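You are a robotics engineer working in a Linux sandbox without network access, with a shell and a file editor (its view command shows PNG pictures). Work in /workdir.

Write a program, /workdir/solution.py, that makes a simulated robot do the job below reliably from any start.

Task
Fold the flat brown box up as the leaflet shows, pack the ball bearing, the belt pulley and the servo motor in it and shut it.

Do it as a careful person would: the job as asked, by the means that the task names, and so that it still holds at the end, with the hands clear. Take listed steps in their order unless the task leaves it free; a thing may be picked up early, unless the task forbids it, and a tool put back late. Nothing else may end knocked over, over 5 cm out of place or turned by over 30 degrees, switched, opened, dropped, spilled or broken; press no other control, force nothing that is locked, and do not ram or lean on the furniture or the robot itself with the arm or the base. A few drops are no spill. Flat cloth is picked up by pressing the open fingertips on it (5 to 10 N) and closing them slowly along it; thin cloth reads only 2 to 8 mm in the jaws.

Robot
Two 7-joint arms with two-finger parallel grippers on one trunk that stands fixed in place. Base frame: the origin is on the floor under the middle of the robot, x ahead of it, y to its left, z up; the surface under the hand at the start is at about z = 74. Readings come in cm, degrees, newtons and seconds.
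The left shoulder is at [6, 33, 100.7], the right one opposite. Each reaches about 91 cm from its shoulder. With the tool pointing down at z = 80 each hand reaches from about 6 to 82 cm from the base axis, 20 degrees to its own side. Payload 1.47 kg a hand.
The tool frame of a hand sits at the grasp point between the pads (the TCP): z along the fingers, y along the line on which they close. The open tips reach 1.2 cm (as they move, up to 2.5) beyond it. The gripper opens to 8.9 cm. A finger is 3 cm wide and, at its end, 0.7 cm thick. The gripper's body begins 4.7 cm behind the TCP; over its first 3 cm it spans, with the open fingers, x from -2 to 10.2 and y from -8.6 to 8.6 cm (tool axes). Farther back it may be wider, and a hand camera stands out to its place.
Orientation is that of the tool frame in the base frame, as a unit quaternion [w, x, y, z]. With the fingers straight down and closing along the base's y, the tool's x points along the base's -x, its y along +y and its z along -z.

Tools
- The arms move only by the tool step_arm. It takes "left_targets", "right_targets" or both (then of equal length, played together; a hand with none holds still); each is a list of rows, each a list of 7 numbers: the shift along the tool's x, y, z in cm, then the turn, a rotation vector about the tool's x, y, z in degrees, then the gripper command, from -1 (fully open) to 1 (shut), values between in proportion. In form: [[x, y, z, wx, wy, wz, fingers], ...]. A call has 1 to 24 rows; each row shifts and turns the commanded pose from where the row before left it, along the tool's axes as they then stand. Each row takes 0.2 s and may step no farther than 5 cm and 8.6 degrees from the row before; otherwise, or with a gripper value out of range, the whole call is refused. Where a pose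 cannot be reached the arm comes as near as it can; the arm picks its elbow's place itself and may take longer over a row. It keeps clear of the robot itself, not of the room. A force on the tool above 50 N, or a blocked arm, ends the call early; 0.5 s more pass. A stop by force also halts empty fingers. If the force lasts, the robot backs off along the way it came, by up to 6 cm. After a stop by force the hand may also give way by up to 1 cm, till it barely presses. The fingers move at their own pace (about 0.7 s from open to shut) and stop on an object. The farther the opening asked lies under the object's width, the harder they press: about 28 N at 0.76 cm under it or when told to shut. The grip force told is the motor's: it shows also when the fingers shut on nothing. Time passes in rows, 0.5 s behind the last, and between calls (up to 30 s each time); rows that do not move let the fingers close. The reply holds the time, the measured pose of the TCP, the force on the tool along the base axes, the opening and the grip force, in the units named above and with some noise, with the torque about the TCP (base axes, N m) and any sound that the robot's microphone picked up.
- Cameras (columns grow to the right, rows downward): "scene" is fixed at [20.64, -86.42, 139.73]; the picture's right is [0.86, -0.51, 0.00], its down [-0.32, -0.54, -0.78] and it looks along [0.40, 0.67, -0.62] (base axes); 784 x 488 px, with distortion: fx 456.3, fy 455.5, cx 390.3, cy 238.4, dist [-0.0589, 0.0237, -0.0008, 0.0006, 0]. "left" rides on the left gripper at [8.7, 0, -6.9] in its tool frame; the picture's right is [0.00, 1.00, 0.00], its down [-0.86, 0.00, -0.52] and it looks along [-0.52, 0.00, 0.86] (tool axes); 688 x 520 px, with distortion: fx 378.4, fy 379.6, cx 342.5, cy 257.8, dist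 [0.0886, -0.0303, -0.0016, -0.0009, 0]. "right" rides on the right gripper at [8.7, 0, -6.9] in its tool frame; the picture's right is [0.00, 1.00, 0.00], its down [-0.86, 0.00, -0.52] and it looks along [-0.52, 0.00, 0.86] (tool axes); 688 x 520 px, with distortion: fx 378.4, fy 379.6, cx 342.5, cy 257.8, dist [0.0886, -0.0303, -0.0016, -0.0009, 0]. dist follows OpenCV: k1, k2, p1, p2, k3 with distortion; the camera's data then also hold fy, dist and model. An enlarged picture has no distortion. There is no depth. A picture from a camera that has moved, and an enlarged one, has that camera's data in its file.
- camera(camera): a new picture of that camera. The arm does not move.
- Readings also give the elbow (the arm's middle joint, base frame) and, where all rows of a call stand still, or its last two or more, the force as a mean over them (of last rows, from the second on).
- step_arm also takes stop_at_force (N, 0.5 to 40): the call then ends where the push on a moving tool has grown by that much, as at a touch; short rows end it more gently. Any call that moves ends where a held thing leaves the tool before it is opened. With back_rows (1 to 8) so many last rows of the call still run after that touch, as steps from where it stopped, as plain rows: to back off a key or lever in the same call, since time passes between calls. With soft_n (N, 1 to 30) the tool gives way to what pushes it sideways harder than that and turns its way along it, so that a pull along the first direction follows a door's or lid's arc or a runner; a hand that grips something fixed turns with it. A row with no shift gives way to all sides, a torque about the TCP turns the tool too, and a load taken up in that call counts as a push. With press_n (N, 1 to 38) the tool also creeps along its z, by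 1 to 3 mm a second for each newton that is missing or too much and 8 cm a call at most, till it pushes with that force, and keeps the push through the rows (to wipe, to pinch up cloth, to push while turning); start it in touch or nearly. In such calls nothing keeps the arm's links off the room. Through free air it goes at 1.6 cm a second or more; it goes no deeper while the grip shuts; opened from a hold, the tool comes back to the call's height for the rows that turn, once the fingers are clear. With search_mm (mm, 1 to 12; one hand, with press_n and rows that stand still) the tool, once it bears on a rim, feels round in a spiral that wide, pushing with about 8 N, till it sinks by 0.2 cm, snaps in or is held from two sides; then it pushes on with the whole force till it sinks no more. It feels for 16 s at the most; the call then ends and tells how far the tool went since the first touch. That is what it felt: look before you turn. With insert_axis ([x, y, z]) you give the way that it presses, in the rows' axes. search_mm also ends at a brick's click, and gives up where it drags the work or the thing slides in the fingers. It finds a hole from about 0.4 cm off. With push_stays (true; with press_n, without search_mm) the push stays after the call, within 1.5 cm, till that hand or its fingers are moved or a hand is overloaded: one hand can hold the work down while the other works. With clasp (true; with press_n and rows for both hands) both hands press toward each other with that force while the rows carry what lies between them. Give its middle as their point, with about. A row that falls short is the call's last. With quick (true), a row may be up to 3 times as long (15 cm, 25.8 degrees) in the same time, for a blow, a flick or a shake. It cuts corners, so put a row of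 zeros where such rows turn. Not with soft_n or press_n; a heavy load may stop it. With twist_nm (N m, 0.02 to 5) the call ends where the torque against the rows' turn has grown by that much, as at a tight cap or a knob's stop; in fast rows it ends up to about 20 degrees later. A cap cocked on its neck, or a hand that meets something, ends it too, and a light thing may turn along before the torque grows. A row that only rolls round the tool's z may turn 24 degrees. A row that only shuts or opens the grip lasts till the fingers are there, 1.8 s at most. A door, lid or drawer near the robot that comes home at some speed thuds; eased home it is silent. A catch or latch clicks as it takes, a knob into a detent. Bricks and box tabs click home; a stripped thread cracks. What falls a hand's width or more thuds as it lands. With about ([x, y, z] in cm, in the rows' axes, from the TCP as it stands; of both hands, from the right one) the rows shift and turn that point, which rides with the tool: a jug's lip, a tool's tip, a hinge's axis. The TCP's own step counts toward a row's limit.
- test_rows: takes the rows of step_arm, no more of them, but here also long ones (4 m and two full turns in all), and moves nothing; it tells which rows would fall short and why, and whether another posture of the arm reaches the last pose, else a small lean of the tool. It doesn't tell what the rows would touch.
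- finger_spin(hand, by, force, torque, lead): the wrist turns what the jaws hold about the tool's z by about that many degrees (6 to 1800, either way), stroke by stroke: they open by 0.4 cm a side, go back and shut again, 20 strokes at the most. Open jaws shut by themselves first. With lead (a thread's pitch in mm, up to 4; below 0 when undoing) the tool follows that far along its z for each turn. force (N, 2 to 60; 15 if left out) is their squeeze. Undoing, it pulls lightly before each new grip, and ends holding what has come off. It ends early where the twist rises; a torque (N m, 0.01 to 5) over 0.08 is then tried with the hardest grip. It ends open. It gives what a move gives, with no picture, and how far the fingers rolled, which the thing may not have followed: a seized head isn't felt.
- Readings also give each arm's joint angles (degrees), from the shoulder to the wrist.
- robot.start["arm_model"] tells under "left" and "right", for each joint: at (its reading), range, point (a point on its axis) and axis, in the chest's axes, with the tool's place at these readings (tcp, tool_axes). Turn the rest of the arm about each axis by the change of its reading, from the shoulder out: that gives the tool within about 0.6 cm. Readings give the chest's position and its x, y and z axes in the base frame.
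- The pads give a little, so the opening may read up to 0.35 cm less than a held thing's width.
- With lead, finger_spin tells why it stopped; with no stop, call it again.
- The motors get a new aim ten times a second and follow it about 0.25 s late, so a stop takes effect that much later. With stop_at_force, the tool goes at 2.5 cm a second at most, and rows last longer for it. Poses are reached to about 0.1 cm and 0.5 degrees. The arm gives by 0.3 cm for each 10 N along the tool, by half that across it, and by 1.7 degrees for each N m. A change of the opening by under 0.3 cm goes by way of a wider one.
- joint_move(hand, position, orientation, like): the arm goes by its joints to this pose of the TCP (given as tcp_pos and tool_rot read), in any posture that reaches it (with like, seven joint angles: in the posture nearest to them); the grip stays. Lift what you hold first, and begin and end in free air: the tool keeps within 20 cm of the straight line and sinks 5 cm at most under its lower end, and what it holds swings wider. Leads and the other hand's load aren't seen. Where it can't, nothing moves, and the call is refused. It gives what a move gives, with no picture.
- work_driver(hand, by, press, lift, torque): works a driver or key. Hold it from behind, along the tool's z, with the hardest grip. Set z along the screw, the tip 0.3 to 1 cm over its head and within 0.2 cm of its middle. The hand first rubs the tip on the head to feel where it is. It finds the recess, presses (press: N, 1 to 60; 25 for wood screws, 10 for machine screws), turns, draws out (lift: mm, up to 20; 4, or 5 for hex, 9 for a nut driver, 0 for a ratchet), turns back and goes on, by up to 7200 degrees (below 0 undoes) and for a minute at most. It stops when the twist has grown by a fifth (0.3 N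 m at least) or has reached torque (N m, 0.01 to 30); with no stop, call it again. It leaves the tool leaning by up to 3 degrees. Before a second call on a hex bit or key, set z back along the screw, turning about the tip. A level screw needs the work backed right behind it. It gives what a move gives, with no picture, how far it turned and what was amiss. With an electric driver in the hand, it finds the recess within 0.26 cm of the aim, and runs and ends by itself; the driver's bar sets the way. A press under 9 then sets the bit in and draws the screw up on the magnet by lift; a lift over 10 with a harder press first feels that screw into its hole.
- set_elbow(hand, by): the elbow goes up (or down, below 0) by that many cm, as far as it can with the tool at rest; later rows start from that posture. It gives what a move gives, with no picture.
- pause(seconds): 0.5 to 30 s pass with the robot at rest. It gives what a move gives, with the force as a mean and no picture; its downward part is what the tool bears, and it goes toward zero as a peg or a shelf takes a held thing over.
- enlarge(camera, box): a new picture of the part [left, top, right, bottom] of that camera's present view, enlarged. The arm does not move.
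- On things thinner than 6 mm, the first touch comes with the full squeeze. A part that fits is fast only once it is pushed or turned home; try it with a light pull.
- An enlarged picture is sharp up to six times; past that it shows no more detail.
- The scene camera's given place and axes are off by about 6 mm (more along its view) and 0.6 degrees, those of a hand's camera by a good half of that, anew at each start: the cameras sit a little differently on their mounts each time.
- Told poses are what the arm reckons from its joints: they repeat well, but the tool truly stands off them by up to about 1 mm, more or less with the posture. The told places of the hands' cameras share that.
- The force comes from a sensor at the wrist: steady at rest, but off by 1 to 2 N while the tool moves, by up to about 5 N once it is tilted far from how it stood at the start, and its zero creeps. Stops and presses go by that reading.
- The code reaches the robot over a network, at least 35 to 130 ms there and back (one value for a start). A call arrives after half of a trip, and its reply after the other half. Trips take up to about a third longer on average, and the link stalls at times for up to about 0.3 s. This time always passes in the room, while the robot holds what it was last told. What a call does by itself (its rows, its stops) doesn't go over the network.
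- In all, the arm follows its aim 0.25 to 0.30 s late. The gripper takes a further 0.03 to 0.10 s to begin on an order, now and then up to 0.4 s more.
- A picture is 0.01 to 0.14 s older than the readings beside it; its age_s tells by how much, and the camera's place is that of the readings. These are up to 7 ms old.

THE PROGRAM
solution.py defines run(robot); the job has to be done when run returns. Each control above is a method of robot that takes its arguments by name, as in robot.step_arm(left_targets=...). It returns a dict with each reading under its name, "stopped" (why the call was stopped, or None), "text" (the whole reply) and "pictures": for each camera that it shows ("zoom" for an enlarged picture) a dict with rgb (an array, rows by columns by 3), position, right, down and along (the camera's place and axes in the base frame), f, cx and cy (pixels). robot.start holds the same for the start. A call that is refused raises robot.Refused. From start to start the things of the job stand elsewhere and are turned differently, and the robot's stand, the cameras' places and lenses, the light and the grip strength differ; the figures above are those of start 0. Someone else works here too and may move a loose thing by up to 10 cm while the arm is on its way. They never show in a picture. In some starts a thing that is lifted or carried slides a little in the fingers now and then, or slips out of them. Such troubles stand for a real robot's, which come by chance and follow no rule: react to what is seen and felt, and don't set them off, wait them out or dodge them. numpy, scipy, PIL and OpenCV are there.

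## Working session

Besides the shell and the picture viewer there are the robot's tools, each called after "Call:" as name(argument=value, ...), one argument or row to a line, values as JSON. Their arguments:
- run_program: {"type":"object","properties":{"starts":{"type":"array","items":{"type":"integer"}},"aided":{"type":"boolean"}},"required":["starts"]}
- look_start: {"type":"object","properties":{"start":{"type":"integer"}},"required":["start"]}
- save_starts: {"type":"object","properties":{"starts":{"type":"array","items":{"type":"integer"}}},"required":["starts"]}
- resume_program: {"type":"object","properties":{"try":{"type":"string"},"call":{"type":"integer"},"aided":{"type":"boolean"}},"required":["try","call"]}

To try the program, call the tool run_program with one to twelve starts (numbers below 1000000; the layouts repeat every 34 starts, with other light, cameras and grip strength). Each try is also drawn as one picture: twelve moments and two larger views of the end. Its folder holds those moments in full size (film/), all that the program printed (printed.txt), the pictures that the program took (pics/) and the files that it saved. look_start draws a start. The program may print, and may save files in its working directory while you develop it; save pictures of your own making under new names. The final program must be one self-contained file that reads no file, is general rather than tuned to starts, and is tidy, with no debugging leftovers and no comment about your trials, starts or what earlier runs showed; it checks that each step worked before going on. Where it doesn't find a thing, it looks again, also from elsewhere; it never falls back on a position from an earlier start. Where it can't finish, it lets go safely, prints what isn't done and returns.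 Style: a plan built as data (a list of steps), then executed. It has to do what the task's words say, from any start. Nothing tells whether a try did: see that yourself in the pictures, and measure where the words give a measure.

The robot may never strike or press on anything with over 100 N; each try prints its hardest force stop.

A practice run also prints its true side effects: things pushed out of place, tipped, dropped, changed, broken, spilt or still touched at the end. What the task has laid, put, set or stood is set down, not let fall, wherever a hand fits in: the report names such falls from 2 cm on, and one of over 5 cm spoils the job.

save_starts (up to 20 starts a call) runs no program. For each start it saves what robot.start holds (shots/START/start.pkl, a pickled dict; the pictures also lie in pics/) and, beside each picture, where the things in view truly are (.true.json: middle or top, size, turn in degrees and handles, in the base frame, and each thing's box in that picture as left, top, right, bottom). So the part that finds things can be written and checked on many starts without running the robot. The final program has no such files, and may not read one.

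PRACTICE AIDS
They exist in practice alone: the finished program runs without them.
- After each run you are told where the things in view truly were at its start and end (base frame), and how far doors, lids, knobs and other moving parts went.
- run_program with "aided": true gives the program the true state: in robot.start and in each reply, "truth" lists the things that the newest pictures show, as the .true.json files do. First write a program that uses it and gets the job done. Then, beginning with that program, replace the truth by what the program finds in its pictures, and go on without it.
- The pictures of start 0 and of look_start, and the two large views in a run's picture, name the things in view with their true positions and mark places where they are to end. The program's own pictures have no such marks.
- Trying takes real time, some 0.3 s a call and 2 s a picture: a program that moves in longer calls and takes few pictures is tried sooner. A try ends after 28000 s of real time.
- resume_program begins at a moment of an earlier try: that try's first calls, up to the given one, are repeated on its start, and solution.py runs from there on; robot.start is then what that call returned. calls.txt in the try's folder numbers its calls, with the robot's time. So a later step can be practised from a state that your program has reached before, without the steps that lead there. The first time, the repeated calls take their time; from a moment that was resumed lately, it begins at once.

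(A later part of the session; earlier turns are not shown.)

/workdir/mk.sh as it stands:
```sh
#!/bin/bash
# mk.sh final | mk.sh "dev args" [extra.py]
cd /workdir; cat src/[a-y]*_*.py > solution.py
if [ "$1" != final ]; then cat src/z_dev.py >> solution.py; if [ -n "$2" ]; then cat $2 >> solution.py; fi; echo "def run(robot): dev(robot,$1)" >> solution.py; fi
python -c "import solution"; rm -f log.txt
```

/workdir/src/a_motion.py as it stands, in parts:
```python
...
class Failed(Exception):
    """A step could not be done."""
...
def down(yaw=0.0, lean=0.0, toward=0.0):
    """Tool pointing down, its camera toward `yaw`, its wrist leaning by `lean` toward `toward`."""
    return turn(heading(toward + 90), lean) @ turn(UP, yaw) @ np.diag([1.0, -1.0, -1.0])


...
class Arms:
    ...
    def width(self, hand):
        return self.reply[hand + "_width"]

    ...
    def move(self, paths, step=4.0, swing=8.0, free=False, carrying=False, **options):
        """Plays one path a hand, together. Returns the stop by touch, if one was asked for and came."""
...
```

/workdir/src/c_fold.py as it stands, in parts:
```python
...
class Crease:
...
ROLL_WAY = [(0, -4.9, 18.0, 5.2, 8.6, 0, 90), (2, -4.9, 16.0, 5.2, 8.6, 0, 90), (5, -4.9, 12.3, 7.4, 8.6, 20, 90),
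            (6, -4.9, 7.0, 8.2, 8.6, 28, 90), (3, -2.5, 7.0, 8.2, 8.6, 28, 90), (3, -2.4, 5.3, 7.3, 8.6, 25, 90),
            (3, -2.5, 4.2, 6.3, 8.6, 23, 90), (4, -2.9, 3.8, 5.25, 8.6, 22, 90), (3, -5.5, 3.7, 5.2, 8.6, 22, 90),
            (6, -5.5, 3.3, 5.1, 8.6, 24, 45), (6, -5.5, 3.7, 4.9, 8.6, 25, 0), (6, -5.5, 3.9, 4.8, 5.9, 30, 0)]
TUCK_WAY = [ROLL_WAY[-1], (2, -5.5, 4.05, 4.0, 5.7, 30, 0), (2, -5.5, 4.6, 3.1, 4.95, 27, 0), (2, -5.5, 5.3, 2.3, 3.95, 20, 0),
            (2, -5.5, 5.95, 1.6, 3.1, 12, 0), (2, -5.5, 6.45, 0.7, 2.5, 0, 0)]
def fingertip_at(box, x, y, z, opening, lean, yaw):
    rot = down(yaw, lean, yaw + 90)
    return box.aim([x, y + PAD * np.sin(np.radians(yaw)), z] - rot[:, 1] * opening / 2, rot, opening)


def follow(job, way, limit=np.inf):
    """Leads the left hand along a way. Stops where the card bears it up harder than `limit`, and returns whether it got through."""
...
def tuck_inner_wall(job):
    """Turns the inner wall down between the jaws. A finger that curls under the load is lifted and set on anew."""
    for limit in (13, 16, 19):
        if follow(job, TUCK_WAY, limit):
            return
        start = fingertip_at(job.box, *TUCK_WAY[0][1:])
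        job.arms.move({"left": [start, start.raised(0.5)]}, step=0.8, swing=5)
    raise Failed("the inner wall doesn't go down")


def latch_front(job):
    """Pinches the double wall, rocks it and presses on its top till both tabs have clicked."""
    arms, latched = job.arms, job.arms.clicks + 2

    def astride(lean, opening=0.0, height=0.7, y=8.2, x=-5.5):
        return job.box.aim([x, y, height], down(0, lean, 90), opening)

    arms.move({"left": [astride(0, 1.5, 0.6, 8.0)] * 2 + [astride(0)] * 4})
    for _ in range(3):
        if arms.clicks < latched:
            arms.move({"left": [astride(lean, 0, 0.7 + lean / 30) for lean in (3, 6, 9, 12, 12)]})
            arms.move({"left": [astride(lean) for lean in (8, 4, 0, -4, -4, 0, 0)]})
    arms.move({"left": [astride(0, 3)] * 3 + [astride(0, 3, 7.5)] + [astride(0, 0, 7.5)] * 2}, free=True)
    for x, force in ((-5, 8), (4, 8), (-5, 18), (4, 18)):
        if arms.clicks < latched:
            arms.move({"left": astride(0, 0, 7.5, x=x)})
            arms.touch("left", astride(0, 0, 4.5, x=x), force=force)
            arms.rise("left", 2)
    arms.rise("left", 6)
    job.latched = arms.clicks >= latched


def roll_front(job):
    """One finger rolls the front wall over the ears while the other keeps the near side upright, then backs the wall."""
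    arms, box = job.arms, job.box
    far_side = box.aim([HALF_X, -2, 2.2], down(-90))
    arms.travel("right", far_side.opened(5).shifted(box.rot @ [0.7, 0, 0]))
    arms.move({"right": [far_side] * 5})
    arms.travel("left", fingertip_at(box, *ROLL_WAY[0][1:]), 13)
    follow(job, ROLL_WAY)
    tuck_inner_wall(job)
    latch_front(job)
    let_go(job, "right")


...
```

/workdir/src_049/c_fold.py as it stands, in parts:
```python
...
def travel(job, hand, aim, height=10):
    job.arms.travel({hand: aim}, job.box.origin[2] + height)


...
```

Call:
resume_program(
  try="067_start5",
  call=149,
  aided=true,
)

```text
start 5: the program ran to its end; ended at 414 s after 36 calls; force stops 0; side effects: none; picture: runs/069_start5/film.png
truly, at the start (base frame, cm): flat brown box middle [49.1, -13.9, 74.1], turned -153.0 degrees; ball bearing middle [47.6, 14.1, 74.9], turned 41.0 degrees; flat brown box inside top [49.2, -14.1, 74.3], turned -153.0 degrees; belt pulley middle [46.4, 21.8, 74.9], turned -112.0 degrees; servo motor middle [70.3, 11.8, 74.9], turned 120.0 degrees; flat brown box back wall middle [54.2, -24.0, 74.1], turned to -0.0 degrees (shut 90.0, open 0.0); flat brown box left side middle [60.5, -8.1, 74.1], turned to 0.0 degrees (shut 90.0, open 0.0); flat brown box left back ear middle [65.6, -18.1, 74.1], turned to 0.0 degrees (shut 90.0, open 0.0); flat brown box right side middle [37.7, -19.7, 74.1], turned to 0.0 degrees (shut 90.0, open 0.0); flat brown box front wall middle [43.9, -3.8, 74.1], turned to -0.0 degrees (shut 90.0, open 0.0); flat brown box right back ear middle [42.8, -29.8, 74.1], turned to 0.0 degrees (shut 90.0, open 0.0); flat brown box wall top middle [42.6, -1.2, 74.1], turned to -0.0 degrees (shut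 90.0, open 0.0); flat brown box lid middle [59.1, -33.6, 74.1], turned to 0.0 degrees (shut 90.0, open 0.0); flat brown box left front ear middle [55.4, 1.9, 74.1], turned to -0.0 degrees (shut 90.0, open 0.0); flat brown box right front ear middle [32.6, -9.7, 74.1], turned to -0.0 degrees (shut 90.0, open 0.0); flat brown box inner wall middle [41.2, 1.5, 74.1], turned to -0.0 degrees (shut 90.0, open 0.0)
truly, at the end (base frame, cm): flat brown box middle [50.9, -17.2, 74.2], turned 179.0 degrees; ball bearing middle [47.6, 14.1, 74.9], turned 41.0 degrees; flat brown box inside top [50.9, -17.4, 74.3], turned 179.0 degrees; belt pulley middle [46.4, 21.8, 74.9], turned -112.0 degrees; servo motor middle [70.3, 11.8, 74.9], turned 120.0 degrees; flat brown box right back ear middle [43.5, -26.0, 76.9], turned to 79.1 degrees (shut 90.0, open 0.0); flat brown box lid middle [50.7, -39.3, 74.1], turned to 0.1 degrees (shut 90.0, open 0.0); flat brown box right lid wing middle [38.9, -39.5, 74.2], turned to 0.1 degrees (shut 90.0, open 0.0); flat brown box left back ear middle [58.1, -26.1, 76.8], turned to 79.2 degrees (shut 90.0, open 0.0); flat brown box back wall middle [50.8, -28.5, 74.2], turned to -0.2 degrees (shut 90.0, open 0.0); flat brown box lid flap middle [50.6, -49.7, 74.2], turned to 0.0 degrees (shut 90.0, open 0.0); blue plug middle [57.6, 52.6, 74.7], turned -93.0 degrees; flat brown box left lid wing middle [62.4, -39.8, 74.2], turned to 0.0 degrees (shut 90.0, open 0.0); flat brown box right side middle [40.7, -17.1, 76.8], turned to 88.9 degrees (shut 90.0, open 0.0); flat brown box wall top middle [51.0, -8.8, 79.5], turned to 81.1 degrees (shut 90.0, open 0.0); flat brown box right front ear middle [43.7, -8.8, 76.9], turned to 89.6 degrees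 (shut 90.0, open 0.0)
truly, parts that move: flat brown box back wall turns from 90 (shut) to 0 (open) degrees: -0 at the start, -1.8 to 0.2 on the way, -0.2 at the end; flat brown box left side turns from 90 (shut) to 0 (open) degrees: 0 at the start, 0 to 139.6 on the way, 89.9 at the end; flat brown box left back ear turns from 90 (shut) to 0 (open) degrees: 0 at the start, -8.9 to 151.6 on the way, 79.2 at the end; flat brown box right side turns from 90 (shut) to 0 (open) degrees: 0 at the start, 0 to 145.1 on the way, 88.9 at the end; flat brown box front wall turns from 90 (shut) to 0 (open) degrees: -0 at the start, -0.1 to 94 on the way, 89.5 at the end; flat brown box right back ear turns from 90 (shut) to 0 (open) degrees: 0 at the start, -21.4 to 151.9 on the way, 79.1 at the end; flat brown box wall top turns from 90 (shut) to 0 (open) degrees: -0 at the start, -0 to 98.6 on the way, 81.1 at the end; flat brown box lid turns from 90 (shut) to 0 (open) degrees: 0 at the start, -0.1 to 0.2 on the way, 0.1 at the end
```

```bash
cd /workdir; cut -c1-175 $(ls -d runs/*/ | tail -1)/log.txt | sed 's/ q\[[^]]*\]//'
```

```text
== 9 roll the front wall over the ears and lock it 348.6
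  1 mv R[10.94 -2.21 9.96] w5.01 box[0.0 0.0 0.1]0/0 Sf=71 Eff=80 Efn=79 Ebf=79 Ebn=79 FW=44 WT=15 IW=8
  2 touch R[10.91 -1.99 2.22] w5.01 Sn=73
  3 mv R[10.15 -2.00 2.28]F[-0.4 -1.7 1.7] w0.27/25N box[0.0 0.0 0.2]0/0 Sf=90 Eff=86 FW=43
  4 mv L[-9.18 19.46 13.07] w8.55 box[0.0 0.0 0.1]0/0 
  5 touch L[-9.14 19.50 5.17] w8.55 
  6 mv L[-9.24 17.55 5.14] w8.55 
  7 mv L[-9.00 13.87 5.86] w8.55 Eff=88 FW=59 WT=16
  8 mv L[-8.64 8.58 6.18]F[-0.4 2.3 0.5] w8.55 box[0.0 -0.2 0.1]1/0 Sn=71 Eff=90 Efn=95 FW=90 WT=20 IW=9
  9 mv L[-6.38 8.49 6.26]F[-2.7 1.8 2.4] w8.64/2N box[0.1 -0.1 0.1]0/0 Sn=90 Efn=90 WT=21 IW=10
 10 mv L[-6.35 7.13 5.65]F[-3.8 5.7 4.6] w8.73/3N R[10.32 -2.35 2.27]F[3.0 -5.2 1.1] w0.33/26N box[0.2 -0.5 0.1]1/0 WT=38 IW=18
 11 mv L[-6.34 6.03 5.09]F[-1.4 1.9 3.3] w8.64/2N box[0.1 -0.6 0.1]1/0 WT=56 IW=16 STOP stopped in row 3 (left hand): the held thing left the tool
 12 mv L[-6.64 5.45 4.01]F[-0.6 4.3 8.1] w8.73/5N R[10.31 -2.48 2.27]F[0.1 -3.3 -0.4] w0.33/25N Sn=89 WT=74
 13 mv L[-9.10 5.04 4.06]F[4.4 0.2 6.5] w8.76/5N R[10.10 -2.20 2.26]F[-3.7 -0.8 0.6] w0.33/25N box[-0.2 -0.5 0.1]2/0 Sf=89 WT=75 IW=15
 14 mv L[-8.02 7.16 3.77]F[0.7 1.3 6.4] w8.76/4N box[0.0 -0.6 0.1]2/0 Sf=90 WT=78 IW=14
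 15 mv L[-5.61 7.52 3.26]F[-3.6 0.9 5.4] w8.67 R[10.42 -2.46 2.30]F[1.2 -2.6 -1.1] w0.33/25N box[0.2 -0.6 0.2]1/0 WT=84
 16 mv L[-5.56 6.40 3.51]F[-1.8 0.8 5.0] w6.09/2N box[0.2 -0.5 0.2]1/0 WT=90
 17 mv L[-5.56 6.20 3.03]F[-2.5 -1.7 8.1] w6.00/4N Sn=90 WT=98 IW=18
 18 mv L[-5.57 6.30 2.77]F[-2.7 -3.9 11.3] w5.37/6N WT=99 IW=33
 19 mv L[-5.41 6.70 2.10]F[1.6 -0.9 2.6] w3.93/1N box[0.1 -0.3 0.1]0/0 Sn=89 FW=88 WT=92 IW=43 STOP stopped in row 2 (left hand): the held thing left the tool
 20 mv L[-5.64 7.47 1.32]F[0.2 -1.7 3.1] w3.21/1N box[0.1 -0.2 0.2]0/0 Sn=90 FW=89 WT=96 IW=59
 21 mv L[-5.59 7.53 0.98]F[-0.1 -4.2 5.4] w2.61/2N R[10.25 -2.25 2.28]F[-0.7 2.9 -1.5] w0.33/24N box[0.1 -0.1 0.1]-1/0 IW=64
 22 mv L[-5.58 7.79 1.01]F[0.9 -5.2 6.5] w2.16/23N box[0.1 0.0 0.1]-1/0 Sn=89 WT=85 IW=80
 23 mv L[-5.58 8.21 1.00]F[4.0 -6.8 1.6] w1.44/27N R[10.21 -2.04 2.58]F[-3.9 4.3 4.6] w0.33/25N box[0.1 0.0 0.4]-1/2 Sn=88 WT=70 IW=105 BW=-2
 24 mv L[-5.57 8.13 0.79]F[0.8 -2.8 5.3] w0.93/23N box[0.2 -0.2 0.2]0/0 FW=90 WT=74 IW=106 BW=-1
 25 mv L[-5.65 8.36 0.81]F[4.5 -6.9 -1.4] w1.41/28N box[-0.0 0.2 0.4]-1/2 WT=72 IW=108 BW=-2
 26 mv L[-5.62 8.19 0.68]F[0.4 -2.6 4.2] w0.93/27N box[0.2 -0.2 0.2]0/0 Sn=89 WT=81 IW=99 BW=0 !heard: click, click
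 27 mv L[-5.62 8.31 7.39] box[0.1 -0.4 0.2]0/0 IW=98 BW=-1
 28 mv L[-5.66 8.29 13.31] 
 29 mv R[10.40 -2.76 11.45] w3.00 BW=0
 30 mv L[-5.64 8.29 19.28] w8.88 
 31 jm L[-7.55 42.68 24.01] w8.88 
 32 mv R[10.40 -2.73 19.18] w8.88 
 33 jm R[-3.30 -3.10 35.41] w8.88 
 35 jm R[-3.00 -21.08 35.45] w8.88 
see 2 1.00 d[-0.10 -0.00]  0.29 
The box is folded, packed and shut.
END Sf=90 Sn=89 Eff=90 Efn=90 Ebf=79 Ebn=79 FW=90 WT=81 IW=98 {'ball bearing': '[-3.8 31.2 0.9]', 'belt pulley': '[-5.2 38.9 0.9]', 'servo motor': '[18.9 29.3 0.9]'}
```

```bash
cd /workdir; python - <<'E'
p='src/c_fold.py'; s=open(p).read()
s=s.replace('(6, -5.5, 3.7, 4.9, 8.6, 25, 0), (6, -5.5, 3.9, 4.8, 5.9, 30, 0)]','(6, -5.5, 3.55, 4.9, 8.6, 25, 0), (6, -5.5, 3.6, 4.8, 6.2, 30, 0)]')
s=s.replace('(2, -5.5, 4.05, 4.0, 5.7, 30, 0), (2, -5.5, 4.6, 3.1, 4.95, 27, 0), (2, -5.5, 5.3, 2.3, 3.95, 20, 0)','(2, -5.5, 4.0, 4.0, 5.8, 30, 0), (2, -5.5, 4.75, 3.1, 4.85, 28, 0), (2, -5.5, 5.45, 2.3, 3.85, 21, 0)')
open(p,'w').write(s)
E
./mk.sh "9,9,(51,-17),1,(-0.09,0.32,-0.29,-0.01,-0.26,-0.03)"; sed -i 's/for limit in (13, 16, 19)/for limit in (6, 16, 19)/' solution.py
```

```text
(no output)
```

Call:
resume_program(
  try="067_start5",
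  call=149,
  aided=true,
)

```text
start 5: the program ran to its end; ended at 418 s after 38 calls; force stops 0; side effects: none; picture: runs/070_start5/film.png
truly, at the start (base frame, cm): flat brown box middle [49.1, -13.9, 74.1], turned -153.0 degrees; ball bearing middle [47.6, 14.1, 74.9], turned 41.0 degrees; flat brown box inside top [49.2, -14.1, 74.3], turned -153.0 degrees; belt pulley middle [46.4, 21.8, 74.9], turned -112.0 degrees; servo motor middle [70.3, 11.8, 74.9], turned 120.0 degrees; flat brown box back wall middle [54.2, -24.0, 74.1], turned to -0.0 degrees (shut 90.0, open 0.0); flat brown box left side middle [60.5, -8.1, 74.1], turned to 0.0 degrees (shut 90.0, open 0.0); flat brown box left back ear middle [65.6, -18.1, 74.1], turned to 0.0 degrees (shut 90.0, open 0.0); flat brown box right side middle [37.7, -19.7, 74.1], turned to 0.0 degrees (shut 90.0, open 0.0); flat brown box front wall middle [43.9, -3.8, 74.1], turned to -0.0 degrees (shut 90.0, open 0.0); flat brown box right back ear middle [42.8, -29.8, 74.1], turned to 0.0 degrees (shut 90.0, open 0.0); flat brown box wall top middle [42.6, -1.2, 74.1], turned to -0.0 degrees (shut 90.0, open 0.0); flat brown box lid middle [59.1, -33.6, 74.1], turned to 0.0 degrees (shut 90.0, open 0.0); flat brown box left front ear middle [55.4, 1.9, 74.1], turned to -0.0 degrees (shut 90.0, open 0.0); flat brown box right front ear middle [32.6, -9.7, 74.1], turned to -0.0 degrees (shut 90.0, open 0.0); flat brown box inner wall middle [41.2, 1.5, 74.1], turned to -0.0 degrees (shut 90.0, open 0.0)
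truly, at the end (base frame, cm): flat brown box middle [51.0, -17.3, 74.2], turned 179.0 degrees; ball bearing middle [47.6, 14.1, 74.9], turned 41.0 degrees; flat brown box inside top [51.0, -17.4, 74.3], turned 179.0 degrees; belt pulley middle [46.4, 21.8, 74.9], turned -112.0 degrees; servo motor middle [70.3, 11.8, 74.9], turned 120.0 degrees; flat brown box right back ear middle [43.6, -26.1, 76.9], turned to 79.1 degrees (shut 90.0, open 0.0); flat brown box lid middle [50.8, -39.4, 74.1], turned to 0.1 degrees (shut 90.0, open 0.0); flat brown box right lid wing middle [39.0, -39.6, 74.2], turned to 0.1 degrees (shut 90.0, open 0.0); flat brown box left back ear middle [58.2, -26.2, 76.8], turned to 79.2 degrees (shut 90.0, open 0.0); flat brown box back wall middle [50.9, -28.6, 74.2], turned to -0.1 degrees (shut 90.0, open 0.0); flat brown box lid flap middle [50.7, -49.7, 74.2], turned to 0.0 degrees (shut 90.0, open 0.0); flat brown box left lid wing middle [62.5, -39.8, 74.2], turned to 0.0 degrees (shut 90.0, open 0.0); flat brown box right side middle [40.8, -17.2, 76.8], turned to 88.9 degrees (shut 90.0, open 0.0); flat brown box wall top middle [51.1, -8.9, 79.5], turned to 81.1 degrees (shut 90.0, open 0.0); flat brown box right front ear middle [43.8, -8.9, 76.9], turned to 89.6 degrees (shut 90.0, open 0.0); flat brown box front wall middle [51.1, -8.6, 76.8], turned to 89.5 degrees (shut 90.0, open 0.0)
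truly, parts that move: flat brown box back wall turns from 90 (shut) to 0 (open) degrees: -0 at the start, -1.7 to 0.1 on the way, -0.1 at the end; flat brown box left side turns from 90 (shut) to 0 (open) degrees: 0 at the start, 0 to 90.6 on the way, 90.3 at the end; flat brown box left back ear turns from 90 (shut) to 0 (open) degrees: 0 at the start, 0 to 79.3 on the way, 79.2 at the end; flat brown box right side turns from 90 (shut) to 0 (open) degrees: 0 at the start, 0 to 90.3 on the way, 88.9 at the end; flat brown box front wall turns from 90 (shut) to 0 (open) degrees: -0 at the start, -0 to 90.5 on the way, 89.5 at the end; flat brown box right back ear turns from 90 (shut) to 0 (open) degrees: 0 at the start, 0 to 79.4 on the way, 79.1 at the end; flat brown box wall top turns from 90 (shut) to 0 (open) degrees: -0 at the start, -0 to 98.3 on the way, 81.1 at the end; flat brown box lid turns from 90 (shut) to 0 (open) degrees: 0 at the start, 0 to 0.1 on the way, 0.1 at the end
```

```bash
cd /workdir; cut -c1-175 $(ls -d runs/*/ | tail -1)/log.txt | sed 's/ q\[[^]]*\]//' | sed -n '14,$p' | grep -v jm
```

```text
 13 mv L[-9.05 5.09 4.07]F[4.6 -0.5 6.4] w8.76/4N R[10.14 -2.23 2.30]F[-3.2 -0.9 0.1] w0.33/25N box[-0.1 -0.5 0.1]2/0 Sn=88 WT=74 IW=16
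 14 mv L[-8.02 7.14 3.82]F[1.2 1.6 5.9] w8.76/3N box[0.1 -0.6 0.1]1/0 Sn=89 WT=77 IW=14
 15 mv L[-5.56 7.43 3.26]F[-2.1 1.1 4.6] w8.67 R[10.42 -2.48 2.32]F[1.6 -2.1 -2.0] w0.33/25N box[0.3 -0.6 0.2]1/0 Sf=91 WT=83
 16 mv L[-5.53 6.24 3.41]F[-2.1 0.7 4.3] w6.39/2N box[0.3 -0.5 0.2]1/0 WT=88
 17 mv L[-5.52 6.27 2.99]F[-2.0 -0.9 7.4] w6.03/4N Sn=90 WT=98 IW=18
 18 mv L[-5.48 6.37 3.81]F[0.3 1.3 2.8] w6.27 box[0.2 -0.5 0.1]1/0 Sf=90 Sn=89 WT=84 IW=12
 19 mv L[-5.48 6.36 2.89]F[-0.3 0.5 7.0] w6.03/3N Sn=90 WT=98 IW=19
 20 mv L[-5.46 6.69 2.44]F[-0.3 -0.9 7.1] w5.01/3N IW=35
 21 mv L[-5.46 7.03 1.95]F[0.4 -1.8 5.7] w3.96/3N IW=44
 22 mv L[-5.49 7.23 1.58]F[0.0 -2.2 4.8] w3.21/2N box[0.2 -0.4 0.1]1/0 IW=56
 23 mv L[-5.47 7.24 1.29]F[1.1 -3.7 8.3] w2.61/3N R[10.27 -2.31 2.33]F[-1.1 2.2 -2.0] w0.33/24N box[0.2 -0.3 0.1]0/0 IW=60
 24 mv L[-5.43 7.54 1.33]F[0.0 -5.1 9.9] w2.28/24N box[0.1 -0.2 0.1]0/0 FW=89 WT=90 IW=72
 25 mv L[-5.41 7.98 1.30]F[1.9 -4.0 4.9] w1.53/27N R[10.27 -2.20 2.49]F[-3.1 2.8 2.5] w0.33/25N box[0.2 -0.1 0.3]0/1 Sn=89 WT=72 IW=100 BW=-1
 26 mv L[-5.34 7.89 1.12]F[0.6 -1.3 8.0] w0.93/28N box[0.3 -0.4 0.2]0/0 Sn=88 FW=90 WT=71 IW=109 BW=0
 27 mv L[-5.46 8.08 1.10]F[2.6 -4.7 2.5] w1.41/28N R[10.22 -2.08 2.64]F[-3.2 1.5 6.2] w0.33/25N box[0.1 -0.1 0.4]0/2 WT=70 BW=-2
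 28 mv L[-5.44 7.99 0.97]F[-0.9 -0.9 6.2] w0.93/28N box[0.2 -0.3 0.2]0/0 Sn=89 WT=81 IW=99 BW=-1 !heard: click, click
 29 mv L[-5.52 8.17 7.42] box[0.2 -0.5 0.2]0/0 IW=98
 30 mv L[-5.47 8.19 13.42] 
 31 mv R[10.40 -2.80 11.44] w3.00 BW=0
 32 mv L[-5.49 8.19 19.25] w8.88 
 34 mv R[10.50 -2.79 19.36] w8.88 
see 2 1.00 d[-0.14  0.05]  0.41 
The box is folded, packed and shut.
END Sf=90 Sn=89 Eff=90 Efn=90 Ebf=79 Ebn=79 FW=90 WT=81 IW=98 {'ball bearing': '[-3.9 31.3 0.9]', 'belt pulley': '[-5.3 39.0 0.9]', 'servo motor': '[18.8 29.4 0.9]'}
```

```bash
cd /workdir; python - <<'E'
p='src/c_fold.py'; s=open(p).read()
s=s.replace('''TUCK_WAY = [ROLL_WAY[-1],''','''HOOK_WAY = [(0, -5.5, 6.5, 5.6, 8.6, 22, 0), (7, -5.5, 2.2, 6.2, 8.6, 22, 0), (4, -5.5, 1.5, 8.6, 8.6, 30, 0),
            (4, -5.5, 3.6, 7.4, 6.2, 30, 0), (4, *ROLL_WAY[-1][1:])]  # for a front that is already bent over like a hook
TUCK_WAY = [ROLL_WAY[-1],''')
s=s.replace('''    arms.travel("left", fingertip_at(box, *ROLL_WAY[0][1:]), 13)
    follow(job, ROLL_WAY)
''','''    way = HOOK_WAY if box.folds["wall top"] + box.folds["inner wall"] > 70 else ROLL_WAY
    arms.travel("left", fingertip_at(box, *way[0][1:]), 13)
    follow(job, way)
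''')
open(p,'w').write(s)
E
./mk.sh "9,9,(51,-17),1,(-0.09,0.32,-0.29,-0.01,-0.26,-0.03)"
```

```text
(no output)
```

Call:
resume_program(
  try="067_start5",
  call=193,
  aided=true,
)

```text
start 5: the program ran to its end; ended at 519 s after 48 calls; force stops 0; side effects: none; picture: runs/071_start5/film.png
truly, at the start (base frame, cm): flat brown box middle [49.1, -13.9, 74.1], turned -153.0 degrees; ball bearing middle [47.6, 14.1, 74.9], turned 41.0 degrees; flat brown box inside top [49.2, -14.1, 74.3], turned -153.0 degrees; belt pulley middle [46.4, 21.8, 74.9], turned -112.0 degrees; servo motor middle [70.3, 11.8, 74.9], turned 120.0 degrees; flat brown box back wall middle [54.2, -24.0, 74.1], turned to -0.0 degrees (shut 90.0, open 0.0); flat brown box left side middle [60.5, -8.1, 74.1], turned to 0.0 degrees (shut 90.0, open 0.0); flat brown box left back ear middle [65.6, -18.1, 74.1], turned to 0.0 degrees (shut 90.0, open 0.0); flat brown box right side middle [37.7, -19.7, 74.1], turned to 0.0 degrees (shut 90.0, open 0.0); flat brown box front wall middle [43.9, -3.8, 74.1], turned to -0.0 degrees (shut 90.0, open 0.0); flat brown box right back ear middle [42.8, -29.8, 74.1], turned to 0.0 degrees (shut 90.0, open 0.0); flat brown box wall top middle [42.6, -1.2, 74.1], turned to -0.0 degrees (shut 90.0, open 0.0); flat brown box lid middle [59.1, -33.6, 74.1], turned to 0.0 degrees (shut 90.0, open 0.0); flat brown box left front ear middle [55.4, 1.9, 74.1], turned to -0.0 degrees (shut 90.0, open 0.0); flat brown box right front ear middle [32.6, -9.7, 74.1], turned to -0.0 degrees (shut 90.0, open 0.0); flat brown box inner wall middle [41.2, 1.5, 74.1], turned to -0.0 degrees (shut 90.0, open 0.0)
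truly, at the end (base frame, cm): flat brown box middle [50.2, -17.1, 74.1], turned 179.0 degrees; flat brown box inside top [50.2, -17.3, 74.3], turned 179.0 degrees; belt pulley middle [46.4, 21.8, 74.9], turned -112.0 degrees; servo motor middle [70.3, 11.8, 74.9], turned 120.0 degrees; flat brown box right back ear middle [41.9, -25.9, 77.5], turned to 78.1 degrees (shut 90.0, open 0.0); flat brown box lid middle [49.9, -39.2, 74.1], turned to 0.0 degrees (shut 90.0, open 0.0); flat brown box left back ear middle [58.3, -26.1, 77.6], turned to 79.3 degrees (shut 90.0, open 0.0); flat brown box right lid wing middle [38.1, -39.4, 74.2], turned to 0.1 degrees (shut 90.0, open 0.0); flat brown box wall top middle [50.4, -5.0, 78.6], turned to 30.1 degrees (shut 90.0, open 0.0); flat brown box back wall middle [50.0, -28.4, 74.1], turned to -0.0 degrees (shut 90.0, open 0.0); flat brown box lid flap middle [49.8, -49.6, 74.2], turned to 0.0 degrees (shut 90.0, open 0.0); flat brown box inner wall middle [50.3, -6.9, 80.6], turned to 59.4 degrees (shut 90.0, open 0.0); flat brown box left lid wing middle [61.7, -39.7, 74.2], turned to 1.3 degrees (shut 90.0, open 0.0); flat brown box right front ear middle [42.2, -8.1, 77.5], turned to 79.3 degrees (shut 90.0, open 0.0); flat brown box front wall middle [50.3, -6.7, 76.2], turned to 50.0 degrees (shut 90.0, open 0.0); flat brown box right side middle [39.3, -16.9, 76.7], turned to 73.8 degrees (shut 90.0, open 0.0)
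truly, parts that move: flat brown box back wall turns from 90 (shut) to 0 (open) degrees: -0 at the start, -1.1 to 10.3 on the way, -0 at the end; flat brown box left side turns from 90 (shut) to 0 (open) degrees: 0 at the start, 0 to 92.1 on the way, 72 at the end; flat brown box left back ear turns from 90 (shut) to 0 (open) degrees: 0 at the start, 0 to 80.4 on the way, 79.3 at the end; flat brown box right side turns from 90 (shut) to 0 (open) degrees: 0 at the start, 0 to 91 on the way, 73.8 at the end; flat brown box front wall turns from 90 (shut) to 0 (open) degrees: -0 at the start, -0 to 88.9 on the way, 50 at the end; flat brown box right back ear turns from 90 (shut) to 0 (open) degrees: 0 at the start, 0 to 79.2 on the way, 78.1 at the end; flat brown box wall top turns from 90 (shut) to 0 (open) degrees: -0 at the start, -0 to 97.9 on the way, 30.1 at the end; flat brown box lid turns from 90 (shut) to 0 (open) degrees: 0 at the start, -0.4 to 8.9 on the way, 0 at the end
```

```bash
cd /workdir; cut -c1-175 $(ls -d runs/*/ | tail -1)/log.txt | sed 's/ q\[[^]]*\]//' | grep -v jm
```

```text
== 9 roll the front wall over the ears and lock it 428.1
  1 mv R[10.83 -1.97 10.01] w4.95 box[0.0 0.0 0.1]0/0 Sf=72 Sn=74 Eff=80 Efn=79 Ebf=79 Ebn=79 FW=50 WT=57 IW=36 Wf=1
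  2 touch R[10.89 -2.02 2.24] w4.95 
  3 mv R[10.14 -1.99 2.25]F[-1.0 -0.5 1.7] w0.27/25N box[-0.0 0.1 0.1]0/0 Sf=90 Eff=87 FW=49
  4 mv L[-5.67 10.60 12.96] w8.61 
  5 touch L[-5.46 10.50 4.02] w8.61 
  6 mv L[-5.53 6.27 4.62]F[-0.2 2.2 0.2] w8.64 box[0.0 0.0 0.1]0/0 Eff=88 Efn=82 FW=64 WT=55 IW=35
  7 mv L[-5.47 5.35 6.39]F[0.1 3.1 -2.7] w8.64/2N R[10.13 -2.19 2.27]F[-0.5 -3.1 3.6] w0.33/25N box[0.0 -0.2 0.7]1/3 Sf=92 Eff=89 Efn=99 FW=79 WT=50 IW=33 BW=1
  8 mv L[-5.54 6.36 5.90]F[1.3 1.4 0.2] w6.57/9N box[0.0 -0.2 0.5]1/2 Efn=98 WT=46 IW=40 BW=0
  9 mv L[-5.58 5.96 4.55]F[-4.9 2.3 17.1] w6.72/14N box[0.1 -0.3 0.1]1/0 Sf=90 Sn=76 Efn=100 FW=80 WT=39 IW=50
 10 mv L[-5.58 6.06 4.44]F[-7.9 4.3 27.9] w6.57/24N R[10.22 -2.26 2.25]F[1.3 -3.5 1.7] w0.33/25N Efn=98 FW=79 WT=33 IW=60
 11 mv L[-5.56 6.14 4.11]F[0.7 1.5 3.5] w6.60/13N box[0.0 -0.3 0.1]1/0 Sn=77 Efn=95 FW=76 WT=39 IW=56
 12 mv L[-5.53 6.27 4.02]F[-6.1 5.1 21.4] w6.51/20N Sn=78 Efn=93 FW=75 IW=57
 13 mv L[-5.62 6.35 3.67]F[0.9 2.4 -2.1] w6.48/7N R[10.11 -2.18 2.26]F[-1.6 -3.0 3.5] w0.33/25N box[-0.1 -0.2 0.2]1/1 Eff=88 Efn=88 FW=70 WT=48 IW=48
 14 mv L[-5.58 6.46 3.44]F[-4.7 6.2 12.7] w6.27/16N box[0.0 -0.2 0.1]1/0 Sn=79 Efn=84 FW=68 WT=45 IW=54
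 15 mv L[-5.58 6.49 3.32]F[-4.2 1.5 17.4] w6.12/24N box[0.0 -0.2 0.2]1/0 Sn=80 WT=41 IW=61
 16 mv L[-5.57 6.59 2.91]F[-1.4 -3.0 12.6] w5.79/25N box[0.0 -0.2 0.1]1/0 Sn=81 FW=67 WT=39 IW=64
 17 mv L[-5.53 7.10 2.21]F[-0.5 -0.6 5.8] w5.85/25N box[0.0 0.0 0.1]0/0 Sn=86 Efn=87 FW=69 IW=74
 18 mv L[-5.52 7.30 1.59]F[-0.5 1.5 6.0] w5.73/22N Sn=90 Eff=92 Efn=91 FW=75 WT=34 IW=88
 19 mv L[-5.52 7.57 1.56]F[1.9 -3.2 4.4] w5.73/22N R[10.03 -1.95 2.25]F[-1.8 -0.4 2.9] w0.27/25N box[-0.1 0.2 0.1]0/0 Eff=89 Efn=89 FW=74
 20 mv L[-5.52 7.78 1.93]F[1.9 -1.8 4.2] w5.73/22N box[-0.1 0.3 0.1]0/0 Sn=89 Eff=88 Efn=88 FW=65 WT=35 IW=85
 21 mv L[-5.47 7.62 1.66]F[1.5 -1.1 6.9] w5.61/26N box[-0.0 0.3 0.1]0/0 Sf=91 Sn=91 Eff=98 Efn=97 FW=75 WT=27 IW=93
 22 mv L[-5.45 7.84 1.89]F[2.9 -1.0 3.7] w5.64/26N box[-0.1 0.3 0.1]0/0 Sf=90 Sn=89 Eff=88 Efn=88 FW=65
 23 mv L[-5.43 7.60 1.62]F[0.6 -0.8 6.8] w5.55/24N box[-0.0 0.2 0.1]0/0 Sf=91 Sn=91 Eff=99 Efn=97 FW=75 WT=22 IW=99
 24 mv L[-5.46 7.82 1.86]F[2.8 -1.5 3.6] w5.61/26N box[-0.1 0.3 0.1]0/0 Sf=90 Sn=89 Eff=88 Efn=88 FW=65 IW=97
 25 mv L[-5.45 7.60 1.61]F[1.4 -1.6 7.1] w5.52/24N box[-0.0 0.2 0.1]0/0 Sf=91 Sn=91 Eff=99 Efn=97 FW=74 WT=19 IW=101
 26 mv L[-5.35 8.30 6.95]F[11.9 -4.7 -14.1] w5.40/27N R[9.82 -1.26 3.01]F[-11.6 3.3 18.1] w0.69/27N box[-0.7 1.1 3.1]2/13 Sn=89 Eff=88 Efn=88 Ebf=80 FW=66 WT=18 IW=100 BW=9 LI
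 27 mv L[-5.02 8.28 7.62]F[12.3 -3.4 -14.9] w5.40/26N box[-0.6 1.1 3.5]1/15 Sf=90 IW=101 BW=10 Wf=5
 28 touch L[-5.05 8.19 5.52]F[2.4 1.7 -1.7] w5.40/27N R[9.97 -1.84 2.82]F[-5.8 1.2 13.1] w0.51/26N box[-0.3 0.7 2.2]0/9 Sf=91 Eff=89 Efn=90 FW=68 BW=7 LID=2 Wf=4
 29 mv L[-5.08 8.30 6.76]F[9.1 -2.7 -13.2] w5.40/28N R[10.00 -1.62 3.08]F[-9.2 0.3 18.1] w0.63/27N box[-0.4 0.9 2.9]1/12 Efn=88 FW=65 BW=9
 30 mv L[2.36 7.60 8.68]F[-31.4 16.8 9.4] w6.00/27N R[11.61 -4.22 2.29]F[31.6 -17.7 -7.7] w2.04/28N box[2.2 1.1 4.4]-17/21 Sf=92 Sn=78 Eff=90 Efn=89 FW=86 WT=2 IW=90 BW=1 LID=
 31 touch L[2.26 7.93 5.08]F[-30.7 17.4 2.7] w6.15/28N R[11.75 -4.14 2.58]F[29.8 -18.1 -3.6] w1.35/27N box[2.7 1.2 2.0]-19/7 Sn=79 Efn=92 FW=88 WT=4 IW=95 BW=-1 LID=2 Wf=3
 32 mv L[2.39 7.59 7.28]F[-27.2 13.1 3.4] w5.97/26N R[11.51 -3.77 2.52]F[27.8 -13.8 -3.5] w1.59/28N box[2.0 1.2 3.4]-15/15 Sn=78 Efn=89 FW=87 WT=1 IW=90 BW=0 LID=6 Wf=5
 33 mv L[-3.63 7.93 8.34]F[-4.2 4.1 5.8] w1.32/28N R[10.21 -2.56 2.15]F[4.1 -4.9 -4.2] w0.33/25N box[0.1 -0.4 0.3]0/1 Sf=89 Sn=74 Eff=88 Efn=80 Ebf=79 Ebn=78 FW=62 WT=26 IW=42
 34 touch L[-3.97 8.48 5.81]F[2.1 9.8 16.8] w1.59/28N R[9.97 -2.67 2.02]F[0.1 -6.8 -3.5] w0.33/25N box[-0.2 -0.7 0.2]1/0 Eff=84 FW=35 WT=54 IW=59 BW=-1
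 35 touch L[-3.99 8.47 5.76]F[2.3 11.4 23.1] w1.59/28N box[-0.3 -0.7 0.2]1/0 
 36 mv L[-4.41 8.39 6.49]F[2.8 4.5 4.7] w1.23/28N R[9.85 -2.61 2.02]F[-2.4 -6.8 -1.6] w0.36/26N box[-0.4 -0.8 0.2]2/0 Sf=88 FW=36 WT=45 IW=60 BW=0
 37 mv L[2.20 7.94 7.20]F[-0.4 -0.2 2.3] box[-0.1 0.2 0.3]0/1 Sf=89 Eff=87 Efn=84 FW=55 WT=37 IW=66 BW=-1 STOP stopped in row 3 (left hand): the held thing left the tool
 38 touch L[3.35 7.31 6.58]F[-0.5 0.8 2.0] box[-0.1 0.3 0.3]0/1 Sf=90 Sn=75 Eff=88 Efn=103 FW=67
 39 mv L[3.27 7.29 8.43] box[-0.2 0.3 0.3]0/1 Sf=89 Sn=74 Eff=87 Efn=79 FW=50 WT=30 IW=60
 40 mv L[3.26 7.37 14.45] box[-0.1 0.3 0.3]0/1 
 41 mv R[9.87 -1.90 11.03]F[-0.3 -1.4 -1.2] w3.00 box[-0.5 0.3 0.1]0/0 Sf=72 Eff=80 IW=59 BW=0
 42 mv L[3.34 7.35 19.30] w8.88 
 44 mv R[9.97 -1.79 19.36] w8.88 
see 2 0.97 d[-0.06 -0.03]  0.07 WT=44/30 IW=100/59
Not done: roll the front wall over the ears and lock it
END Sf=72 Sn=74 Eff=80 Efn=79 Ebf=79 Ebn=78 FW=50 WT=30 IW=59 Wf=1 {'ball bearing': '[-3.1 31.1 0.9]', 'belt pulley': '[-4.5 38.8 0.9]', 'servo motor': '[19.6 29.2 0.9]'}
```

```bash
cd /workdir; python - <<'E'
p='src/c_fold.py'; s=open(p).read()
a=s.index('HOOK_WAY = ['); b=s.index('TUCK_WAY = ')
s=s[:a]+'''# A front that has sprung back from an earlier roll is bent like a hook, and has to be met lower down.
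HOOK_WAY = [(0, -4.9, 14.0, 5.1, 8.6, 22, 90), (8, -4.9, 6.5, 5.3, 8.6, 22, 90), (3, -2.5, 5.3, 5.3, 8.6, 22, 90), *ROLL_WAY[7:]]
'''+s[b:]
s=s.replace('''    arms.move({"left": [astride(0, 1.5, 0.6, 8.0)] * 2 + [astride(0)] * 4})
''','''    arms.move({"left": [astride(0, 1.5, 0.6, 8.0)] * 2 + [astride(0)] * 4})
    if arms.width("left") > 3.2:
        raise Failed("the double wall doesn't close")
''')
open(p,'w').write(s)
E
./mk.sh "9,9,(51,-17),1,(-0.09,0.32,-0.29,-0.01,-0.26,-0.03)"
```

```text
(no output)
```

Call:
resume_program(
  try="067_start5",
  call=193,
  aided=true,
)

```text
start 5: the program ran to its end; ended at 484 s after 28 calls; force stops 0; side effects: none; picture: runs/072_start5/film.png
truly, at the start (base frame, cm): flat brown box middle [49.1, -13.9, 74.1], turned -153.0 degrees; ball bearing middle [47.6, 14.1, 74.9], turned 41.0 degrees; flat brown box inside top [49.2, -14.1, 74.3], turned -153.0 degrees; belt pulley middle [46.4, 21.8, 74.9], turned -112.0 degrees; servo motor middle [70.3, 11.8, 74.9], turned 120.0 degrees; flat brown box back wall middle [54.2, -24.0, 74.1], turned to -0.0 degrees (shut 90.0, open 0.0); flat brown box left side middle [60.5, -8.1, 74.1], turned to 0.0 degrees (shut 90.0, open 0.0); flat brown box left back ear middle [65.6, -18.1, 74.1], turned to 0.0 degrees (shut 90.0, open 0.0); flat brown box right side middle [37.7, -19.7, 74.1], turned to 0.0 degrees (shut 90.0, open 0.0); flat brown box front wall middle [43.9, -3.8, 74.1], turned to -0.0 degrees (shut 90.0, open 0.0); flat brown box right back ear middle [42.8, -29.8, 74.1], turned to 0.0 degrees (shut 90.0, open 0.0); flat brown box wall top middle [42.6, -1.2, 74.1], turned to -0.0 degrees (shut 90.0, open 0.0); flat brown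 box lid middle [59.1, -33.6, 74.1], turned to 0.0 degrees (shut 90.0, open 0.0); flat brown box left front ear middle [55.4, 1.9, 74.1], turned to -0.0 degrees (shut 90.0, open 0.0); flat brown box right front ear middle [32.6, -9.7, 74.1], turned to -0.0 degrees (shut 90.0, open 0.0); flat brown box inner wall middle [41.2, 1.5, 74.1], turned to -0.0 degrees (shut 90.0, open 0.0)
truly, at the end (base frame, cm): flat brown box middle [50.6, -17.4, 74.1], turned 179.0 degrees; ball bearing middle [47.6, 14.1, 74.9], turned 41.0 degrees; flat brown box inside top [50.6, -17.6, 74.3], turned 179.0 degrees; belt pulley middle [46.4, 21.8, 74.9], turned -112.0 degrees; servo motor middle [70.3, 11.8, 74.9], turned 120.0 degrees; flat brown box right back ear middle [42.3, -26.2, 77.5], turned to 78.9 degrees (shut 90.0, open 0.0); flat brown box lid middle [50.3, -39.5, 74.1], turned to -0.0 degrees (shut 90.0, open 0.0); flat brown box left back ear middle [58.7, -26.4, 77.6], turned to 79.1 degrees (shut 90.0, open 0.0); flat brown box right lid wing middle [38.5, -39.7, 74.2], turned to 0.1 degrees (shut 90.0, open 0.0); flat brown box back wall middle [50.4, -28.7, 74.1], turned to 0.0 degrees (shut 90.0, open 0.0); flat brown box lid flap middle [50.1, -49.9, 74.2], turned to 0.0 degrees (shut 90.0, open 0.0); flat brown box inner wall middle [50.7, -7.6, 80.6], turned to 35.7 degrees (shut 90.0, open 0.0); flat brown box left lid wing middle [62.0, -40.0, 74.2], turned to 0.6 degrees (shut 90.0, open 0.0); flat brown box right side middle [39.7, -17.3, 76.7], turned to 74.0 degrees (shut 90.0, open 0.0); flat brown box right front ear middle [42.6, -8.4, 77.5], turned to 79.3 degrees (shut 90.0, open 0.0); flat brown box front wall middle [50.7, -7.1, 76.2], turned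 to 50.7 degrees (shut 90.0, open 0.0)
truly, parts that move: flat brown box back wall turns from 90 (shut) to 0 (open) degrees: -0 at the start, -0 to -0 on the way, 0 at the end; flat brown box left side turns from 90 (shut) to 0 (open) degrees: 0 at the start, 0 to 90.3 on the way, 71.9 at the end; flat brown box left back ear turns from 90 (shut) to 0 (open) degrees: 0 at the start, 0 to 79.2 on the way, 79.1 at the end; flat brown box right side turns from 90 (shut) to 0 (open) degrees: 0 at the start, 0 to 86.3 on the way, 74 at the end; flat brown box front wall turns from 90 (shut) to 0 (open) degrees: -0 at the start, -0 to 90.5 on the way, 50.7 at the end; flat brown box right back ear turns from 90 (shut) to 0 (open) degrees: 0 at the start, 0 to 79 on the way, 78.9 at the end; flat brown box wall top turns from 90 (shut) to 0 (open) degrees: -0 at the start, -0 to 67 on the way, 54.2 at the end; flat brown box lid turns from 90 (shut) to 0 (open) degrees: 0 at the start, 0 to 0 on the way, -0 at the end
```

```bash
cd /workdir; cut -c1-175 $(ls -d runs/*/ | tail -1)/log.txt | sed 's/ q\[[^]]*\]//' | grep -v jm
```

```text
== 9 roll the front wall over the ears and lock it 428.1
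  1 mv R[10.83 -1.97 10.01] w4.95 box[0.0 0.0 0.1]0/0 Sf=72 Sn=74 Eff=80 Efn=79 Ebf=79 Ebn=79 FW=50 WT=57 IW=36 Wf=1
  2 touch R[10.89 -2.02 2.24] w4.95 
  3 mv R[10.14 -1.99 2.25]F[-1.0 -0.5 1.7] w0.27/25N box[-0.0 0.1 0.1]0/0 Sf=90 Eff=87 FW=49
  4 mv L[-9.06 15.72 12.95] w8.61 
  5 touch L[-8.84 15.47 3.50] w8.61 
  6 mv L[-8.82 8.11 4.14]F[-0.6 5.2 7.0] w8.76/4N R[10.20 -2.27 2.25]F[0.2 -3.9 3.6] w0.33/25N box[0.0 -0.3 0.1]1/0 Sn=83 Eff=90 Efn=131 FW=90 WT=64
  7 mv L[-6.76 6.76 3.91]F[-3.2 2.6 4.2] w8.73 box[0.1 -0.3 0.1]1/0 Sn=84 Efn=121 WT=62 IW=28
  8 mv L[-7.00 5.24 3.83]F[-0.5 1.5 3.5] w8.76/2N box[0.1 -0.2 0.1]1/0 Sn=86 Efn=94 FW=89 WT=66 IW=36
  9 mv L[-9.47 5.09 3.76]F[2.4 -0.3 2.9] w8.67/1N box[-0.1 -0.1 0.1]1/0 Eff=89 Efn=89 FW=84 WT=67 IW=42
 10 mv L[-8.41 7.13 3.37]F[-0.4 0.7 2.4] w8.64/1N box[0.0 0.0 0.1]0/0 FW=82
 11 mv L[-5.59 7.46 3.03] w8.61 Sn=75 Eff=87 Efn=80 FW=51 WT=57 IW=36
 12 mv L[-5.57 6.50 3.11]F[-1.2 3.1 -0.6] w6.21/2N box[0.0 -0.2 0.2]1/0 Sn=74 Eff=88 FW=62 WT=55 IW=35
 13 mv L[-5.54 6.60 2.84]F[-2.5 4.8 5.8] w6.09/8N box[0.1 -0.3 0.1]1/0 Efn=79 FW=60 IW=38
 14 mv L[-5.54 7.25 2.14]F[-2.6 5.9 4.0] w5.67/18N box[0.1 -0.4 0.1]1/0 Efn=77 FW=55 WT=45 IW=47
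 15 mv L[-5.54 7.41 1.81]F[-0.8 2.1 0.9] w5.67/17N box[0.0 -0.2 0.1]1/0 Sn=73 Efn=78 FW=58 IW=51
 16 mv L[-5.54 7.54 1.66]F[0.5 0.5 2.3] w5.61/21N box[0.0 0.0 0.1]0/0 Efn=90 FW=66 WT=42 IW=54
 17 mv L[-5.53 7.48 1.56]F[-1.7 0.4 9.0] w5.61/18N Sn=75 Eff=89 Efn=102 FW=76 WT=39 IW=56
 18 mv L[-5.50 7.78 1.54]F[0.4 -3.2 7.8] w5.55/17N box[-0.0 0.1 0.1]0/0 Sn=76 Efn=100 FW=74 IW=58
Trouble in 'roll the front wall over the ears and lock it': the double wall doesn't close
 19 mv R[10.07 -2.04 13.84]F[-0.2 -1.2 -1.1] w2.28 box[-0.0 0.1 0.2]0/0 Sf=80 Sn=77 Eff=86 Efn=99 FW=73 IW=59
 20 mv L[-5.47 8.12 13.53] w7.56 box[-0.1 -0.0 0.1]0/0 Sf=72 Sn=74 Eff=80 Efn=79 FW=51 WT=54 IW=36
 21 mv L[-12.38 15.29 19.49] w7.56 R[0.40 -4.59 19.94] w2.28 
 22 mv L[-12.38 15.29 19.96] w8.85 
 24 mv R[0.38 -4.52 21.27] w8.88 
see 2 0.99 d[-0.14 -0.08]  0.15 WT=72/54 IW=102/36
Not done: roll the front wall over the ears and lock it
END Sf=72 Sn=74 Eff=80 Efn=79 Ebf=79 Ebn=79 FW=51 WT=54 IW=36 Wf=1 {'ball bearing': '[-3.5 31.4 0.9]', 'belt pulley': '[-4.9 39.1 0.9]', 'servo motor': '[19.2 29.5 0.9]'}
```

```bash
cd /workdir; python - <<'E'
p='src/c_fold.py'; s=open(p).read()
a=s.index('HOOK_WAY = ['); b=s.index('TUCK_WAY = ')
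s=s[:a]+'''HOOK_WAY = [(0, -4.9, 14.0, 5.1, 8.6, 22, 90), (8, -4.9, 6.5, 5.3, 8.6, 22, 90), (3, -2.4, 5.3, 5.2, 8.6, 22, 90),
            (3, -2.4, 3.8, 4.7, 8.6, 22, 90), (3, -5.5, 3.7, 4.6, 8.6, 22, 90), (6, -5.5, 3.6, 4.2, 8.6, 22, 45),
            (6, -5.5, 4.2, 3.8, 8.6, 21, 0), (6, -5.5, 4.2, 3.8, 5.5, 28, 0)]
'''+s[b:]
open(p,'w').write(s)
E
./mk.sh "9,9,(51,-17),1,(-0.09,0.32,-0.29,-0.01,-0.26,-0.03)"
```

```text
(no output)
```

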